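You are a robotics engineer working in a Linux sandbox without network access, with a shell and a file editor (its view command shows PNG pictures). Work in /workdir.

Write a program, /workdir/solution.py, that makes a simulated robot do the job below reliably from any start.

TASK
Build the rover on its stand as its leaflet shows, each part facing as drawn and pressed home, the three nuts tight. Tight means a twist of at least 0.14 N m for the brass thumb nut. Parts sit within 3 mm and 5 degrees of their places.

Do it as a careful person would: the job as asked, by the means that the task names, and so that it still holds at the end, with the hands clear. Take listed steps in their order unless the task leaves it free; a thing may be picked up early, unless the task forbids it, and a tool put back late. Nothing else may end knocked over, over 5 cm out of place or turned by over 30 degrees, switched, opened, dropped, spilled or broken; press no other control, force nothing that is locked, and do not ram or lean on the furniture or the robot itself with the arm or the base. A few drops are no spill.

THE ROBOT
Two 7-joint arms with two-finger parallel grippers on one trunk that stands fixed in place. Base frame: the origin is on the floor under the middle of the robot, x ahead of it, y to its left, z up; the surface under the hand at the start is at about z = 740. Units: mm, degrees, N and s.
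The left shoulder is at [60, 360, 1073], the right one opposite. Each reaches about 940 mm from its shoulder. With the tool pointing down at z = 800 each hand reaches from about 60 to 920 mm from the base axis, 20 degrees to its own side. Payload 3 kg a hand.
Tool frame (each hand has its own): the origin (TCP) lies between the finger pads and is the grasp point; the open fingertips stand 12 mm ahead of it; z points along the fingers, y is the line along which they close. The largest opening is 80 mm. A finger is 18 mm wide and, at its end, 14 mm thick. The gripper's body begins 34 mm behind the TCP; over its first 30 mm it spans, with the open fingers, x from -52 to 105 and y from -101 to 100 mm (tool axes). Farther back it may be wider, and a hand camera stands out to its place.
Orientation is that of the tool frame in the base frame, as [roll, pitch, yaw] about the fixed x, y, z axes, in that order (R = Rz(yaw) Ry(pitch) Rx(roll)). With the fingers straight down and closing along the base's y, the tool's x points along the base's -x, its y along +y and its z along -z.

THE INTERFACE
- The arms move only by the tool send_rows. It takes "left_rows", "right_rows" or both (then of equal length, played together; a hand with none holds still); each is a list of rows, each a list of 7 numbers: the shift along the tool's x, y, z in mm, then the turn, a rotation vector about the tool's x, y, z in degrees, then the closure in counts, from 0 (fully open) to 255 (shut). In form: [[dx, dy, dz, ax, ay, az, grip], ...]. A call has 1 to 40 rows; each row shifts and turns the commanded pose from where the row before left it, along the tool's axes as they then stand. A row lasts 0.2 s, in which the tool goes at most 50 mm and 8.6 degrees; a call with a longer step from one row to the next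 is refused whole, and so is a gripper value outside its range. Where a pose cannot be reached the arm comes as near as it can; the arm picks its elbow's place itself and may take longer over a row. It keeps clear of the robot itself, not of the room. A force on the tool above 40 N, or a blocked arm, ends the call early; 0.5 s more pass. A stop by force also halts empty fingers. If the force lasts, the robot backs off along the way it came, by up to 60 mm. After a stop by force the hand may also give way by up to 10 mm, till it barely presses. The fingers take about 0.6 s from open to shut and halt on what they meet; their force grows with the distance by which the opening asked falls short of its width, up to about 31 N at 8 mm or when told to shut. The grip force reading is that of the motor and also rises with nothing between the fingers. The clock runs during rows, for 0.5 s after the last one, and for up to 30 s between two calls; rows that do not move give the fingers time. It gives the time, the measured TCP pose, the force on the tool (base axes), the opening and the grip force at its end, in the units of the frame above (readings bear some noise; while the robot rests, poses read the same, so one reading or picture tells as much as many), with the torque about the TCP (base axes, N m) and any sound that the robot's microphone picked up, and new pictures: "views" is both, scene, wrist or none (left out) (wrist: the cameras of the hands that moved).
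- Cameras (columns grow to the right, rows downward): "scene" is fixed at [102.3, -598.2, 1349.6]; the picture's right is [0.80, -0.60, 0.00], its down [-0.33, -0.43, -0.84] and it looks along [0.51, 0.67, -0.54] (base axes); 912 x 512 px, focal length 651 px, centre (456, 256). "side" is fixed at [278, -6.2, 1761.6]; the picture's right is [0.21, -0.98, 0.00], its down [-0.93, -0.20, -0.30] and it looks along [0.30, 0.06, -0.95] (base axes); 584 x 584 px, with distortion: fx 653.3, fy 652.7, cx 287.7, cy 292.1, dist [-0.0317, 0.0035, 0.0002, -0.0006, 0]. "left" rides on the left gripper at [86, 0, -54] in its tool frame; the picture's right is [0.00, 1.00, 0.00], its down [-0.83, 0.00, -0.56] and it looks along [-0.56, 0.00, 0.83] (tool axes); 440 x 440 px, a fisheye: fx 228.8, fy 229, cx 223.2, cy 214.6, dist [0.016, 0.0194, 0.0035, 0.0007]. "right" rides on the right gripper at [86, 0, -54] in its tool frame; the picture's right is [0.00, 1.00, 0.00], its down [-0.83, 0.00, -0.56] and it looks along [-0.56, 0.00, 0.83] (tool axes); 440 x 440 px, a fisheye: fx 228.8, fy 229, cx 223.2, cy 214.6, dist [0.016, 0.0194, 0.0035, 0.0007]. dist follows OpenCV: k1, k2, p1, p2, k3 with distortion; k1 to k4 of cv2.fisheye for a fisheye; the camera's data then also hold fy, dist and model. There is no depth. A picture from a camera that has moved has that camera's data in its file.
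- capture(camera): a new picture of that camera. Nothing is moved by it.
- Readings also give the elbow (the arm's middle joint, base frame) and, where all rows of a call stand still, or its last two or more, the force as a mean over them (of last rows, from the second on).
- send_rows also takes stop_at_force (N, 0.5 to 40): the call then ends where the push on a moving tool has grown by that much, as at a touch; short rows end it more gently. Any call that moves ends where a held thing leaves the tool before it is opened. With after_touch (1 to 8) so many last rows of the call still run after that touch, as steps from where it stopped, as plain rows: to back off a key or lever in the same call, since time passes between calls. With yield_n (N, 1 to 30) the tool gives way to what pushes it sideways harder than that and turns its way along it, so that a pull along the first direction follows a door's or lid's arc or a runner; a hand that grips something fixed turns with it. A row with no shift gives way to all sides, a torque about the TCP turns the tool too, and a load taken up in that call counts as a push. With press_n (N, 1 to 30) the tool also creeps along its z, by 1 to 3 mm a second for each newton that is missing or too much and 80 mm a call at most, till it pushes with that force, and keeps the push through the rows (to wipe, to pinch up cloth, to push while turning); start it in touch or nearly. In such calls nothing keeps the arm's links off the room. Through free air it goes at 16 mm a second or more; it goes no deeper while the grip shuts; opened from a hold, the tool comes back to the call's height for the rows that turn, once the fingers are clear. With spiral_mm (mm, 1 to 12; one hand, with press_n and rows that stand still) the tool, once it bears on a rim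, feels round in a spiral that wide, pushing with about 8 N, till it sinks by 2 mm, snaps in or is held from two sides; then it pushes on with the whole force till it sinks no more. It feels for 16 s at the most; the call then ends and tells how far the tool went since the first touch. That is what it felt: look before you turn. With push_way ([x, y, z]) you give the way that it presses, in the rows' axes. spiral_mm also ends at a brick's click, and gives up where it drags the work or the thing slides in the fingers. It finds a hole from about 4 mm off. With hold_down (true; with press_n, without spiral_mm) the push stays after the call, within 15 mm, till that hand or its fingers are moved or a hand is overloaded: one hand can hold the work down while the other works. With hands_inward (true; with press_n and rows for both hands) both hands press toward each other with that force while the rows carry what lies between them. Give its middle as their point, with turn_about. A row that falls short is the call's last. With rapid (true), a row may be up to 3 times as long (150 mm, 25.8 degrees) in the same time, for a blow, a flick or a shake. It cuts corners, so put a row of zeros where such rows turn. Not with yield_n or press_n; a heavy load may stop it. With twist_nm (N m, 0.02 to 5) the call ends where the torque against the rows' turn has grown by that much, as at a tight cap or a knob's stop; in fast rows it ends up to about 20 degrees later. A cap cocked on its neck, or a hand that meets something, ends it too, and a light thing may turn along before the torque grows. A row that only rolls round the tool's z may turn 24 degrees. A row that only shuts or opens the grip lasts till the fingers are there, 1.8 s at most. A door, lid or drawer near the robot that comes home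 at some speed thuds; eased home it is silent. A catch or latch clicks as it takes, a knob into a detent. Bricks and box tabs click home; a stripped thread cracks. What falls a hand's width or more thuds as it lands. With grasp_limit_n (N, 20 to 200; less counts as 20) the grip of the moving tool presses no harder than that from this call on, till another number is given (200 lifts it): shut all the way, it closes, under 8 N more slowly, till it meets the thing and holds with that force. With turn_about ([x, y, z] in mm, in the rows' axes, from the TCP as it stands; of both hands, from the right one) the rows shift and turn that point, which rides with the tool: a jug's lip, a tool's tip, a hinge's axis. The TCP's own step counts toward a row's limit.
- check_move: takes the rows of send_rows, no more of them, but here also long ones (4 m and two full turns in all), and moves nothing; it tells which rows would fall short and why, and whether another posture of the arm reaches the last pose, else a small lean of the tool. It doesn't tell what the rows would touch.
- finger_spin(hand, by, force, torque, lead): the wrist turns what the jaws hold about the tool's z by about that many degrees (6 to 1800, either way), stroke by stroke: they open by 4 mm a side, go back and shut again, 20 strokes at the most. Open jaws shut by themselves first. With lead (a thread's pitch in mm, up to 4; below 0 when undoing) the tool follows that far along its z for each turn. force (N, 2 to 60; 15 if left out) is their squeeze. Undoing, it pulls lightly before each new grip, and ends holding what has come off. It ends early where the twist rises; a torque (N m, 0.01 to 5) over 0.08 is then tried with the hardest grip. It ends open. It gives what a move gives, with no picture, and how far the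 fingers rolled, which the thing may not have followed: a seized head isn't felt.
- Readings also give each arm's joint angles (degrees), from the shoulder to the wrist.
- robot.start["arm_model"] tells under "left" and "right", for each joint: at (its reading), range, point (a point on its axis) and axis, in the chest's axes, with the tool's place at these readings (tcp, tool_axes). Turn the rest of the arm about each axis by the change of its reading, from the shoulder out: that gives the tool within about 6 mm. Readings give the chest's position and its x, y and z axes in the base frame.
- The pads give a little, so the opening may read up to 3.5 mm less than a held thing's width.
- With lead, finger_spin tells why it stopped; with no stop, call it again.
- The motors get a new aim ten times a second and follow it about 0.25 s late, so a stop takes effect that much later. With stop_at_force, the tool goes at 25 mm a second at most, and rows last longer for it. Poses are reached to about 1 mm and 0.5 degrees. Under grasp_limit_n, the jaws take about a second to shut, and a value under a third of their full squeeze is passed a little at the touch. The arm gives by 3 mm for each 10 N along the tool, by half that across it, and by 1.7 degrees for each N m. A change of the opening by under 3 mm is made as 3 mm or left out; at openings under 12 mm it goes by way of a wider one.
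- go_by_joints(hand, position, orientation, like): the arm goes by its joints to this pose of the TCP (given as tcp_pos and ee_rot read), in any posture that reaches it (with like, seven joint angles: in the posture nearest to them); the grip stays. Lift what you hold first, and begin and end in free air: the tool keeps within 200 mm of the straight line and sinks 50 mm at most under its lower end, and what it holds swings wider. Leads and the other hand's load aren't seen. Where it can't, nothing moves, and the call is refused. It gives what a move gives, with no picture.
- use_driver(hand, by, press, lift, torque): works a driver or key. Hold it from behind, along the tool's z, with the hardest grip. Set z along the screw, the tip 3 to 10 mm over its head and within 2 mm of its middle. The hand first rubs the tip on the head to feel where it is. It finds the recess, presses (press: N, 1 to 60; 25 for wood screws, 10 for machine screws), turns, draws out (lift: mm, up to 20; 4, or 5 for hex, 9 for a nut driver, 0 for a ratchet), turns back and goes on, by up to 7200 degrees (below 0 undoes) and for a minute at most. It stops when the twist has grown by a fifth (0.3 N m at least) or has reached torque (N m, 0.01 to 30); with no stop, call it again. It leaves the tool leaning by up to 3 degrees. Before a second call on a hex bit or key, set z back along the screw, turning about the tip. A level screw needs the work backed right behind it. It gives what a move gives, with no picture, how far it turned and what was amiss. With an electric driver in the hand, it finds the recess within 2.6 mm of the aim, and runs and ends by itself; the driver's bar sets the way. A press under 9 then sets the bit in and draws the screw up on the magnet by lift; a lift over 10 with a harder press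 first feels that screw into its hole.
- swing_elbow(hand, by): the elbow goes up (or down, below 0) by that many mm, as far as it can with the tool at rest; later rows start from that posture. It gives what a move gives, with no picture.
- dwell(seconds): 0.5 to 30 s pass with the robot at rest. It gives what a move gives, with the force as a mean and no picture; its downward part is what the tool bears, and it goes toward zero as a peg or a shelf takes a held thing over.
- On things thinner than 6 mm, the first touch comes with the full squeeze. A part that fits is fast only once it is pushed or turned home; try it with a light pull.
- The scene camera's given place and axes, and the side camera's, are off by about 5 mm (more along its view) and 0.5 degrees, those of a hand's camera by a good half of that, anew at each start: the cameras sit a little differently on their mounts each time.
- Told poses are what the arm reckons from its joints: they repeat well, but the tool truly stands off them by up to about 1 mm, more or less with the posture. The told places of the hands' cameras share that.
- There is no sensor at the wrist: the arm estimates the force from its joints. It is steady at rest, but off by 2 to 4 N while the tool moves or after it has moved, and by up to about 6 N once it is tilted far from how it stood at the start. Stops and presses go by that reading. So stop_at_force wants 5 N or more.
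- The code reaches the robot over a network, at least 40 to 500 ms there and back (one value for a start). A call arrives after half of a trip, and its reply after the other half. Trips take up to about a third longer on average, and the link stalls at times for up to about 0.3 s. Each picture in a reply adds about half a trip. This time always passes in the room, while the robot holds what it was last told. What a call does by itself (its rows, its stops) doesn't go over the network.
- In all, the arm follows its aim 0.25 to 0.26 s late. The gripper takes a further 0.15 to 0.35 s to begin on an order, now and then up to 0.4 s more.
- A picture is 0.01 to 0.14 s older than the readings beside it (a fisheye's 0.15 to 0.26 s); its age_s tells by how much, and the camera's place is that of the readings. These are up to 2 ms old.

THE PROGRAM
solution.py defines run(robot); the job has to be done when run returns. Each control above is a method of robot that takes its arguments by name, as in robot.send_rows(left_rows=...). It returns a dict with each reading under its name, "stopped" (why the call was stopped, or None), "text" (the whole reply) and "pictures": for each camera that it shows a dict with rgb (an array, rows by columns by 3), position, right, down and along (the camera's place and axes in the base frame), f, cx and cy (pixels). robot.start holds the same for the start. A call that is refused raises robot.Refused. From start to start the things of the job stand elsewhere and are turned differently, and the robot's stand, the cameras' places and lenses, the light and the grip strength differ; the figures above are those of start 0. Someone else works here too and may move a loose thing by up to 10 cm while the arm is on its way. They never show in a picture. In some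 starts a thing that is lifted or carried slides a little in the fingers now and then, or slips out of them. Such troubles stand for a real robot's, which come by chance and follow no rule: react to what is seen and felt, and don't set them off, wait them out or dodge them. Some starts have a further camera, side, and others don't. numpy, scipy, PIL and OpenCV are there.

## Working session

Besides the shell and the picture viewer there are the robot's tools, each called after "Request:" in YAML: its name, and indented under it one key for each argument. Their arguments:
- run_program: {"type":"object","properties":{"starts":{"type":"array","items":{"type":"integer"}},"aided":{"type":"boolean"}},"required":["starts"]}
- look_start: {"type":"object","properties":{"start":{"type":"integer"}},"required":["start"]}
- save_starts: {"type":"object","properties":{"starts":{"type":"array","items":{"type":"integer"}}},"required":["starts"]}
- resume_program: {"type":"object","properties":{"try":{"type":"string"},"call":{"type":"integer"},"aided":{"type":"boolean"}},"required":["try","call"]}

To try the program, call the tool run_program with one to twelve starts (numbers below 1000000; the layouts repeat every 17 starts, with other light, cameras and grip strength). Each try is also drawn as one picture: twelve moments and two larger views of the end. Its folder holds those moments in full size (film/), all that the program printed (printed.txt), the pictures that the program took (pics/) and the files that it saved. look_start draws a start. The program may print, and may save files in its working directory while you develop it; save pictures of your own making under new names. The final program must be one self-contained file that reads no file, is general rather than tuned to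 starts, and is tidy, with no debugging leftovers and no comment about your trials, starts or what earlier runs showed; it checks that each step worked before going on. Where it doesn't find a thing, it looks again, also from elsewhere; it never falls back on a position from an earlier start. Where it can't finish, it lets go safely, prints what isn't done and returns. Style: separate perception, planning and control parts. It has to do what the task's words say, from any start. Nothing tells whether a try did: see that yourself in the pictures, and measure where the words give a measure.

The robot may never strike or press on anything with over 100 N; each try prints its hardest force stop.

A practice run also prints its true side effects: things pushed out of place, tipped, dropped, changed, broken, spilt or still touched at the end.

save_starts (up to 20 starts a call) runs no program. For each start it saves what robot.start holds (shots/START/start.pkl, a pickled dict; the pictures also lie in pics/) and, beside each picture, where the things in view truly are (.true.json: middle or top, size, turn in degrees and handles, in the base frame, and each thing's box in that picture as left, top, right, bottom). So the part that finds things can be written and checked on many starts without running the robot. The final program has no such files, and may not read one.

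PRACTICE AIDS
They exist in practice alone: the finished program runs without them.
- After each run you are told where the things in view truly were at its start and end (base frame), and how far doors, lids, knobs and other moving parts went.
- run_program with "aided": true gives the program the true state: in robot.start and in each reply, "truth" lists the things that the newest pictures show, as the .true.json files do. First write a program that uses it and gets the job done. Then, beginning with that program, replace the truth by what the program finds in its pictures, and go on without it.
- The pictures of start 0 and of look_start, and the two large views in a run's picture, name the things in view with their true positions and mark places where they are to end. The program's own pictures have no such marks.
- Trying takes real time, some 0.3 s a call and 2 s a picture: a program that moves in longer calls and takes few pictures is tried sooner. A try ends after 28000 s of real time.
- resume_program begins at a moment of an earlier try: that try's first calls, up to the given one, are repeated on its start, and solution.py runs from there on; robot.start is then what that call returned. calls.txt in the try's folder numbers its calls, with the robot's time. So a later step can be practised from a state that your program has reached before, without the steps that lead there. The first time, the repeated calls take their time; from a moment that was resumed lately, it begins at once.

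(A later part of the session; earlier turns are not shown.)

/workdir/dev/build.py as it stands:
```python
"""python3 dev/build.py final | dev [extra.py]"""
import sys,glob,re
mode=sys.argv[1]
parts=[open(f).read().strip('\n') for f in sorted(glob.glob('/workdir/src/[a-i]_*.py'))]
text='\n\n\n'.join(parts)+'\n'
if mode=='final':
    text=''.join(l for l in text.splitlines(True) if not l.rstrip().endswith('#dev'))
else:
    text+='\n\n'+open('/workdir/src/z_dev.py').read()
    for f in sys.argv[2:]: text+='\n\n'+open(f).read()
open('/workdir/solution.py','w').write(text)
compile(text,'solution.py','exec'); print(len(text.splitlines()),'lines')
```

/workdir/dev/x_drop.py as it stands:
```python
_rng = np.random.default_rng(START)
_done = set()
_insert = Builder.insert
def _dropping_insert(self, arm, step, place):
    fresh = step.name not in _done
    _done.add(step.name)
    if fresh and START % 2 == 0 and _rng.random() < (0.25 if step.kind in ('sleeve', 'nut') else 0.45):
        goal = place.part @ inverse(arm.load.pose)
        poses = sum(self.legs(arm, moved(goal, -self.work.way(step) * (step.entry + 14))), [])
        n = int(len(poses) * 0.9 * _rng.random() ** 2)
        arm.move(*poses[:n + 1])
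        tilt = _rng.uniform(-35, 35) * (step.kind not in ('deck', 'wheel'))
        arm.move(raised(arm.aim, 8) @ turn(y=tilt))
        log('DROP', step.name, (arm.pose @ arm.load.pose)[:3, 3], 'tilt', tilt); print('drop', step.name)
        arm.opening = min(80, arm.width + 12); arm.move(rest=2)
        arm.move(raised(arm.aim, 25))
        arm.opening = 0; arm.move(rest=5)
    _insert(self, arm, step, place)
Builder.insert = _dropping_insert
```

```bash
cd /workdir && head -c 29000 src/h_job.py
```

```text
# ----------------------------------------------------------------------------
# Control: the job
# ----------------------------------------------------------------------------


class Builder:
    ATTEMPTS = 16
    THREAD_PITCH, TIGHT = 1.25, 0.14

    def __init__(self, robot):
        self.robot = robot
        self.arms = {side: Arm(robot, side) for side in ("left", "right")}
        _CAMS.update({side: arm.camera for side, arm in self.arms.items()})  #dev
        self.work, self.shunned, self.last_seen, self.thread, self.trouble = None, [], {}, 0.0, ""
        self.chance = np.random.default_rng(0)

    # Moving about

    def planner(self, without=(), fitted=None):
        relief = Relief(self.work.bench, self.work.scene(without, fitted))
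        return Planner({side: arm.linkage for side, arm in self.arms.items()}, relief, self.shunned)

    def use(self, side):
        """One arm, with the other out of its way."""
        for arm in self.arms.values():
            if arm.side != side or arm.askew():
                self.park(arm)
        self.arms[side].parked = False
        return self.arms[side]

    def park(self, arm):
        if not arm.parked:
            self.travel(arm, tool_pose((430, -arm.linkage.sense * 600, 1030), 180 - arm.linkage.sense * 25))
            arm.straighten()
            arm.parked = True
        return True

    def legs(self, arm, goal):
        if self.work is None:
            return [arm.linkage.sweep(arm.aim, goal, arm.joints[6])]
        points = [HAND_POINTS, finger_points(round(max(arm.width, arm.opening)))]
        points += [carry(arm.load.pose, cloud(arm.load.kind, 4))] if arm.load else []
        return self.planner().route(arm.side, arm.aim, goal, arm.joints[6], np.vstack(points))

    def travel(self, arm, goal):
        for _ in range(3):
            if all(arm.move(*leg, step=45 if len(leg) > 1 else 30) for leg in self.legs(arm, goal)):
                if apart(arm.aim, arm.pose)[0] > 1.3:
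                    arm.settle(goal, 1.3)
                return
            if length(arm.force) > 12:
                arm.rise(30)
                break
        raise Setback("the arm fell short")

    def look(self, side, point, yaw=180, tilt=15, ahead=190):
        """A list with a sight of a point, or with none where the arm can't get one."""
        relief = self.work and self.planner().relief
        for pose in self.arms[side].linkage.vantages(np.asarray(point, float), yaw, tilt, ahead):
            if not relief or relief.room(carry(pose, HAND_POINTS) - 15 * UP, 10) == 10:
                arm = self.use(side)
                self.attempt(self.travel, arm, pose)
                return [Sight(arm.view())]
        return []

    def nearer_side(self, point):
        return min(self.arms, key=lambda side: length(point - self.arms[side].linkage.shoulder) + 40 * self.arms[side].parked)

    def sides(self):
        """Both arms' names, the one at work first."""
        return sorted(self.arms, key=lambda side: self.arms[side].parked)

    # Finding things

    def sweep_bench(self, side, middle):
        """Sights of one arm's side of the bench."""
        sense, spots = -self.arms[side].linkage.sense, ((-30, 100, 290), (60, 190, 190), (-140, 170, 190))
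        return sum((self.look(side, (middle[0] + x, middle[1] + sense * y, BENCH_TOP), ahead=ahead) for x, y, ahead in spots), [])

    def look_for_chassis(self):
        for side, (x, y) in itertools.product(self.arms, ((650, 100), (650, 0), (560, 260))):
            spot = x, -self.arms[side].linkage.sense * y, BENCH_TOP
            for sight in self.look(side, spot, ahead=290):
                guess = find_chassis(sight, spot)
                if guess is not None:
                    return guess
        raise Setback("the chassis isn't found")

    def survey(self):
        guess, sights, close = self.look_for_chassis(), [], []
        for side in self.sides():
            sense, wide = self.arms[side].linkage.sense, self.sweep_bench(side, guess[:3, 3])
            ways = (180 + sense * 90, 0), (180, 0), (180 - sense * 90, 20)
            around = sum((self.look(side, guess[:3, 3], yaw, tilt, 115) for yaw, tilt in ways), [])
            sights, close = sights + wide + around, close + wide[:1] + around
        self.work = Workplace(sights, close, guess)
        log('chassis', six(self.work.chassis), 'stand', six(self.work.stand), [arm.camera.mount for arm in self.arms.values()], self.work.agreement)  #dev
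        if self.work.agreement < 0.5:
            raise Setback("the pictures of the chassis don't agree")
        self.work.take_stock(sights, 350)
        if any(self.work.missing(step.kind) for step in STEPS):
            self.work.take_stock(self.sights_of_bench(), 440)
        return True

    def sights_of_bench(self):
        middle, sights = self.work.stand[:3, 3] + np.r_[self.chance.uniform(-30, 30, 2), 0], []
        for side in self.sides():
            sense = -self.arms[side].linkage.sense
            sights += self.sweep_bench(side, middle)
            for x, y, yaw in (-140, 20, 180), (20, 100, 180 - sense * 70), (-30, 300, 180):
                sights += self.look(side, (middle[0] + x, middle[1] + sense * y, BENCH_TOP), yaw, 10, 150)
        return sights

    def sights_around(self, point, ahead):
        side, yaws = self.nearer_side(point), np.array([180, 110, 250]) + self.chance.uniform(-15, 15)
        sights = sum((self.look(side, point, yaw, 10, ahead) for yaw in yaws), [])
        for sight in sights:
            self.work.bench.trim(sight)
        return sights

    def discover(self, kind, sights, middle, reach):
        """A part that some sights show within reach of a point, or None.  A doubtful match gets a closer look."""
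        find = self.work.search(sights, kind, middle, reach)
        if 0.4 < find.score < self.work.SURE:
            sights = self.sights_around(find.centre, 90)
            find = self.work.search(sights, kind, find.centre, 40)
        log('discover', kind, find.score, find.centre, 'up', find.pose[2, :3].round(2).tolist(), 'yaw', heading(find.pose[:3, 0]), 'fallen', find.fallen)  #dev
        [keep('discover', sight.view, [(SHAPES[kind], find.pose)]) for sight in sights[-3:]]  #dev
        return self.work.add(find, sights) if find.score > self.work.LIKE + 0.06 * find.fallen else None

    def look_for(self, kind):
        """Search where a part was last seen, then all over the bench."""
        work, find = self.work, None
        if kind in self.last_seen:
            spot = np.r_[self.last_seen.pop(kind)[:2], BENCH_TOP]
            find = self.discover(kind, self.sights_around(spot, 170), spot, 190)
        find = find or self.discover(kind, self.sights_of_bench(), work.stand[:3, 3], 450)
        if not find:
            work.impostors = [(name, pose) for name, pose in work.impostors if name != kind]
        return find

    def lose(self, find, suspect=False):
        """Forget a part's place.  A suspect that never matched well is taken for something else."""
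        self.work.loose.remove(find)
        self.last_seen[find.kind] = find.centre
        if suspect and find.score < 0.7 and not find.fallen:
            self.work.impostors.append((find.kind, find.pose))

    def check_neighbours(self, arm, find):
        view = arm.view()
        sight = Sight(view)
        for other in self.work.loose[:]:
            near = other is not find and apart(other.pose, find.pose)[0] < 200
            if near and sight.worth(SHAPES[other.kind], other.pose) > 0 and not self.work.confirm(other, view):
                self.lose(other)

    # Taking, carrying and setting down

    def ways(self, step):
        """The further poses that the tool takes at a seat, as changes in the base frame."""
        if step.kind == "nut":
            return [spun(np.eye(4), self.work.seat(step)[:3, 3], angle) for angle in (-30, -60)]
        return [shift(*-self.work.way(step) * (step.entry + 8))] if step.kind == "wheel" else []

    def choose(self, step):
        """A loose part, its transfer, and whether that leads straight to the step's seat.  A fallen part comes first."""
        for find in self.work.loose:
            if find.fallen:
                return find, self.planner([find]).righting(find.kind, self.planner().picks(find.kind, find.pose)), False
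        options, seat, ways = [], self.work.seat(step), self.ways(step)
        for find in sorted(self.work.finds(step.kind), key=merit, reverse=True):
            doubt, planner = 20 * max(0.0, 0.72 - find.score), self.planner([find])
            limit = min([cost for cost, *_ in options], default=math.inf) - doubt
            transfer = planner.transfer(step.kind, find.pose, seat, ways, limit)
            options.append((transfer.cost + doubt, find, transfer, planner))
        _, find, transfer, planner = min(options, key=first)
        if transfer.cost > (12 if step.kind == "wheel" else 3):
            relay = planner.relay(step.kind, find.pose, seat, ways, transfer.cost - 2)
            if relay.cost < math.inf:
                return find, relay, False
        return find, transfer, True

    def take(self, find, transfer):
        """Look at a loose part, close the fingers on it, and check the hold."""
        arm, grasp, pick, planned = self.use(transfer.side), transfer.grasp, transfer.pick, find.pose
        log('take', find.kind, find.pose[:3, 3], transfer.side, f'cost {transfer.cost:.1f} tilt {grasp.tilt} rough {grasp.rough} width {grasp.width:.1f} pick {pick.cost:.1f} open {pick.opening:.0f} place {transfer.place.cost:.1f}', np.round(arm.linkage.posture(pick.tool)), np.round(arm.linkage.posture(transfer.place.tool)))  #dev
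        arm.opening = pick.opening
        self.travel(arm, raised(pick.tool, Planner.LOOK_HEIGHT))
        view = arm.view()
        if not self.work.confirm(find, view) and (not find.fallen or Sight(view).worth(SHAPES[find.kind], find.pose) > 0):
            self.shunned += [pick.tool] if find.fallen else []
            self.lose(find, True)
            raise Setback("the part isn't where it was")
        change, (distance, angle) = find.pose @ inverse(planned), apart(planned, find.pose)
        if distance > 5 or angle > 6:
            raise Setback("the part has moved")
        tool = change @ pick.tool
        arm.move(raised(tool, 42), step=8)
        if not arm.feel(tool, 5) and apart(arm.pose, tool)[0] > 3:
            self.shunned.append(tool)
            arm.rise()
            self.check_neighbours(arm, find)
            raise Setback("something is in the way of the hand")
        seen = self.work.sighting(find, arm.view(), 2)
        if seen.score < 0.45 or apart(seen.pose, find.pose)[0] > 5.5:
            self.shunned.append(tool)
            arm.rise()
            raise Setback("the part isn't between the fingers")
        arm.jaws(0, 2)
        if arm.empty or not (grasp.rough or -2.8 < arm.width - grasp.width < 1.2):
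            self.shunned.append(tool)
            self.lose(find, arm.empty)
            arm.let_go(pick.opening)
            arm.rise()
            raise Setback("the fingers didn't close on the part")
        x, _, z = (inverse(arm.pose) @ change @ pick.part @ grasp.pose)[:3, 3]
        load = Load(find.kind, grasp, find.pose, shift(x, 0, z) @ inverse(grasp.pose), arm.view())
        keep('taken', load.view, [(SHAPES[load.kind], load.view.tool @ load.pose)])  #dev
        self.work.loose.remove(find)
        arm.load = load
        arm.rise(35)
        return arm

    def check_hold(self, arm):
        """See whether the load has slid in the fingers, and by how much."""
        load, view = arm.load, arm.view()
        slide, score = slide_between(load.view, view, SHAPES[load.kind], load.pose_as_taken)
        load.pose = slide @ load.pose_as_taken
        log('  slide', six(shift(z=-7) @ slide @ shift(z=7))[[0, 2, 4]], 'score', score, 'width', view.width, load.view.width); keep('hover', view, [(SHAPES[load.kind], view.tool @ load.pose)])  #dev
        if score < 0.18 or abs(view.width - load.view.width) > 2.5:
            raise Setback("the part sits badly in the fingers")

    def set_down(self, arm, hold):
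        """Lower the load till it rests, let go, and see how it lies."""
        find = Find(arm.load.kind, hold.part, 1.0)
        self.travel(arm, raised(hold.tool, 30))
        arm.feel(raised(hold.tool, -6), 4)
        arm.let_go(max(hold.opening, arm.width + 6))
        self.last_seen[find.kind] = find.centre
        arm.rise(80)
        self.look_for(find.kind)

    def put_aside(self, arm):
        """Set the load down where there is room, however it sits in the fingers."""
        load, planner = arm.load, self.planner()
        grasp = Grasp(inverse(load.pose), arm.width + 1, rough=True)
        stops = [load.origin] if load.kind == "wheel" else [load.origin] + sum(planner.stops(load.kind), [])
        hold = min((planner.hold(arm.side, grasp, lookalikes(load.kind, stop), planner.PICK_GAPS) for stop in stops), key=price)
        if hold.cost == math.inf:
            hold = Hold(0, load.origin, load.origin @ load.grasp.pose, arm.width + 10)
        self.set_down(arm, hold)

    def move_away(self, find):
        """Take a loose part to a free spot from which it can be fitted later."""
        step = [step for step in STEPS if step.kind == find.kind][-1]
        relay = self.planner([find]).relay(find.kind, find.pose, self.work.seat(step))
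        log('move away', find.kind, relay.cost)  #dev
        if relay.cost < math.inf:
            self.set_down(self.take(find, relay), relay.place)
        return relay.cost < math.inf

    def clear_the_way(self):
        """Move those parts now that the growing rover would hem in."""
        turns = {step.kind: index for index, step in enumerate(STEPS) if step.kind not in ("battery", "wheel")}
        for find in self.work.loose[:]:
            if find in self.work.loose and find.kind in turns and apart(find.pose, self.work.stand)[0] < 200:
                if not self.planner([find], STEPS[:turns[find.kind]]).picks(find.kind, find.pose, 7):
                    self.attempt(self.move_away, find)
                    self.empty_hands()

    def unblock(self, find):
        """Move a neighbour that keeps the hand from a part; failing that, have the part looked at afresh."""
        others = [other for other in self.work.loose if other is not find and other.kind != "wheel"]
        for other in sorted(others, key=lambda other: apart(other.pose, find.pose)[0])[:3]:
            if self.planner([find, other]).picks(find.kind, find.pose) and self.move_away(other):
                return
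        self.lose(find, True)

    # Fitting parts

    def depth(self, arm, step):
        """How far the load still is from its seat, along the way that it goes in."""
        seat, load = (carry(pose, centre_of_mass(step.kind)) for pose in (self.work.seat(step), arm.pose @ arm.load.pose))
        return (seat - load) @ self.work.way(step)

    def offer(self, arm, step, place):
        """Bring the load just before its seat, allowing for how it sits in the fingers."""
        way, hover = self.work.way(step), step.entry + (8 if step.kind == "wheel" else 14)
        goal = place.part @ inverse(arm.load.pose)
        if apart(arm.aim, goal)[0] > hover + 6 or apart(arm.aim, goal)[1] > 5:
            self.travel(arm, moved(goal, -way * hover))
        self.check_hold(arm)
        goal = place.part @ inverse(arm.load.pose)
        if max(apart(goal, place.tool)) > 3:
            grasp, planner = Grasp(inverse(arm.load.pose), arm.load.grasp.width), self.planner()
            hold = planner.hold(arm.side, grasp, lookalikes(step.kind, self.work.seat(step)), planner.RELEASE_GAPS, self.ways(step))
            log('  replanned hold', hold.cost, place.cost)  #dev
            if hold.cost > place.cost + 3:
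                raise Setback("the part has slid too far in the fingers")
            place, goal = hold, hold.tool
            if max(apart(arm.aim, moved(goal, -way * hover))) > 10:
                self.travel(arm, moved(goal, -way * hover))
        arm.move(moved(goal, -way * hover))
        if not arm.feel(moved(goal, -way * (step.entry + 3)), 4) and self.depth(arm, step) > step.entry + 4.5:
            arm.move(moved(goal, -way * hover), step=6)
            raise Setback("something is in the way of the part")
        arm.settle(moved(goal, -way * (step.entry + 3)))
        return place

    def enter(self, arm, step):
        """Feel the load into its socket or onto its stud, and press it home.  Tells whether it is there."""
        way = self.work.way(step)
        for _ in range(2):
            arm.feel(moved(arm.aim, way * (self.depth(arm, step) + 3)))
            log('  felt', step.name, self.depth(arm, step))  #dev
            if self.depth(arm, step) > step.inside - 0.5 and not arm.snapped:
                arm.spiral(way, 14 if step.snaps else 8, 3.5)
                log('  spiral', step.name, self.depth(arm, step), 'lateral', six(inverse(self.work.seat(step)) @ arm.pose @ arm.load.pose)[:3], arm.snapped)  #dev
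            depth = self.depth(arm, step)
            if step.snaps and (depth < step.inside + 1.2 or arm.snapped):
                arm.push(way, (14, 20, 24, 28, 31, 31))
                log('  pressed', step.name, self.depth(arm, step), arm.snapped)  #dev
                return arm.snapped
            if depth < step.inside or depth > step.entry - 3:
                return depth < step.inside
        return False

    def insert(self, arm, step, place):
        arm.snapped, way = False, self.work.way(step)
        for _ in range(3):
            place = self.offer(arm, step, place)
            if self.enter(arm, step):
                break
            if not arm.feel(moved(arm.aim, way * (self.depth(arm, step) - step.entry - 8)), 4) and self.depth(arm, step) < 1.5:
                break
        else:
            raise Setback("the part doesn't go in")
        if step.kind == "nut":
            self.thread = step.entry
            arm.move(raised(arm.aim, -1.5))
            arm.circle((arm.pose @ arm.load.pose)[:3, 3], 60)
        arm.let_go(place.opening)
        self.work.fitted.append(step)
        arm.rise()

    def fit(self, step):
        """Take a part to its seat, or at least one stage nearer."""
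        for kind in list(self.last_seen):
            if self.work.missing(kind) > 0:
                self.look_for(kind)
        if not self.work.finds(step.kind):
            self.look_for(step.kind)
        if not self.work.finds(step.kind):
            raise Setback("the part isn't found")
        find, transfer, direct = self.choose(step)
        if transfer.cost == math.inf:
            self.unblock(find)
            raise Setback("there is no way to take the part")
        arm = self.take(find, transfer)
        if direct:
            self.insert(arm, step, transfer.place)
        else:
            self.set_down(arm, transfer.place)

    def check_seat(self, step):
        """How far a fitted part is seen from its seat, if at all.  One that turns up elsewhere counts as loose again."""
        work, side, seat = self.work, self.sides()[0], self.work.seat(step)[:3, 3]
        error = work.at_seat(self.arms[side].view(), step)
        for sight in self.look(self.nearer_side(seat), seat, ahead=110) if error is None else ():
            error = work.at_seat(sight.view, step)
        if error is None:
            work.fitted.remove(step)
            self.last_seen[step.kind] = seat
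            find = self.attempt(self.look_for, step.kind)
            if find:
                aside = across(find.centre - carry(work.seat(step), centre_of_mass(step.kind)), work.way(step))
                if length(aside) > 5 or leaning(step.kind, find.pose) > 15:
                    raise Setback("the part didn't stay in its place")
                work.loose.remove(find)
            work.fitted.append(step)
        return error

    def tighten(self, step):
        """Run a nut down stroke by stroke, and on till it has borne the twist asked for three times running."""
        centre = self.work.seat(step)[:3, 3]
        stroke = self.planner().stroke(centre)
        if stroke.cost == math.inf:
            raise Setback("there is no way to turn the nut")
        log('stroke', stroke.cost, stroke.side, stroke.grasp.tilt, stroke.start, stroke.arc)  #dev
        arm, grasp, firm = self.use(stroke.side), stroke.grasp, 0
        start = shift(*centre) @ turn(z=stroke.start) @ grasp.pose

        def swing(angle, sink=0.0):
            if grasp.tilt:
                arm.circle(centre, angle, sink)
            else:
                arm.move(raised(arm.aim, -sink / 2))
                arm.roll(angle)

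        def level():
            return np.clip(self.thread - 0.7, 0, None)

        arm.opening = grasp.width + 6
        self.travel(arm, raised(start, level() + 25))
        free, self.thread = arm.feel(raised(start, level()), 4), max(self.thread, 0)
        while free and self.thread > -6:
            arm.settle(raised(start, level()), 0.6)
            arm.jaws(0)
            if abs(arm.width - grasp.width + 1) > 2:
                break
            if self.thread <= 0:
                firm = 0 if arm.circle(centre, 40, 0.3, twist_nm=self.TIGHT) else firm + 1
                log('  twist test', firm)  #dev
            turned, arc = wrap(heading(start[:3, 1]) - heading(arm.aim[:3, 1])), min(stroke.arc, 90) if firm else stroke.arc
            height, self.thread = level(), self.thread - self.THREAD_PITCH * arc / 360
            swing(max(arc - turned, 5), height - level() + 0.3)
            held = arm.torque[2]  #dev
            arm.let_go(grasp.width + 6)
            log('  twist', held - arm.torque[2], 'thread', self.thread)  #dev
            if firm == 3:
                arm.rise()
                return
            swing(-arc)
        arm.let_go(grasp.width + 6)
        arm.rise()
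        raise Setback("the nut doesn't get tight")

    def finish(self, step):
        """Check a fitted part, and do up a nut."""
        error = self.check_seat(step)
        if step.kind == "nut":
            self.tighten(step)
            error = self.check_seat(step)
        if error is None or length(error) > 3.5:
            self.thread = 0.0 if error is None else error[2]
            raise Setback("the part isn't seen in its place")
        return True

    # The whole job

    def attempt(self, action, *arguments):
        """What an action gives, or None after a setback."""
        try:
            return action(*arguments)
        except (Setback, self.robot.Refused) as setback:
            log('SETBACK', setback); print(f'setback [{_LOG[1]}]', getattr(arguments[-1] if arguments else 0, 'name', ''), setback)  #dev
            self.trouble = str(setback)
            return None

    def empty_hands(self):
        for arm in self.arms.values():
            for _ in range(3):
                if arm.load and not arm.empty:
                    self.attempt(self.put_aside, arm)
            if arm.load:
                self.last_seen[arm.load.kind], arm.load = arm.pose[:3, 3], None
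                if not arm.empty:
                    arm.feel(placed(arm.aim, np.r_[arm.aim[:2, 3], BENCH_TOP]), 5)
                    arm.let_go(arm.width + 10)
                    arm.rise()

    def do(self, step):
        """Whether a step has been done and checked."""
        checks = 3 if step.kind == "nut" else 1
        for _ in range(self.ATTEMPTS):
            self.empty_hands()
            if step not in self.work.fitted:
                self.attempt(self.fit, step)
            if step in self.work.fitted:
                if self.attempt(self.finish, step):
                    return True
                checks -= step in self.work.fitted
                if not checks:
                    break
        return False

    def build(self):
        if any(self.attempt(self.survey) for _ in range(2)):
            self.clear_the_way()
            for step in STEPS:
                log('=====', step.name)  #dev
                if not self.do(step):
                    if step not in self.work.fitted:
                        break
                    print(f"Not sure of the {step.name}: {self.trouble}.")
                log('DONE', step.name, True)  #dev
        left = [step.name for step in STEPS if self.work is None or step not in self.work.fitted]
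        if left:
            print(f"Not done: {', '.join(left)} ({self.trouble}).")
        self.empty_hands()
        for side in self.sides():
            self.attempt(self.park, self.arms[side])


def run(robot):
    Builder(robot).build()
```

```bash
cd /workdir && python3 dev/build.py dev dev/x_drop.py && python3 dev/names.py | head -20 && rm -rf src_014 && cp -r src src_014
```

```text
2317 lines
unused globals ['LIKENESS', 'material', 'run', 'time']
unused methods []
unknown attrs ['Refused', 'align_vectors', 'as_matrix', 'as_rotvec', 'at', 'capture', 'default_rng', 'findall', 'from_euler', 'from_matrix', 'getcwd', 'go_by_joints', 'lru_cache', 'send_rows', 'suppress', 'uniform', 'vertices']
long lines 4
```

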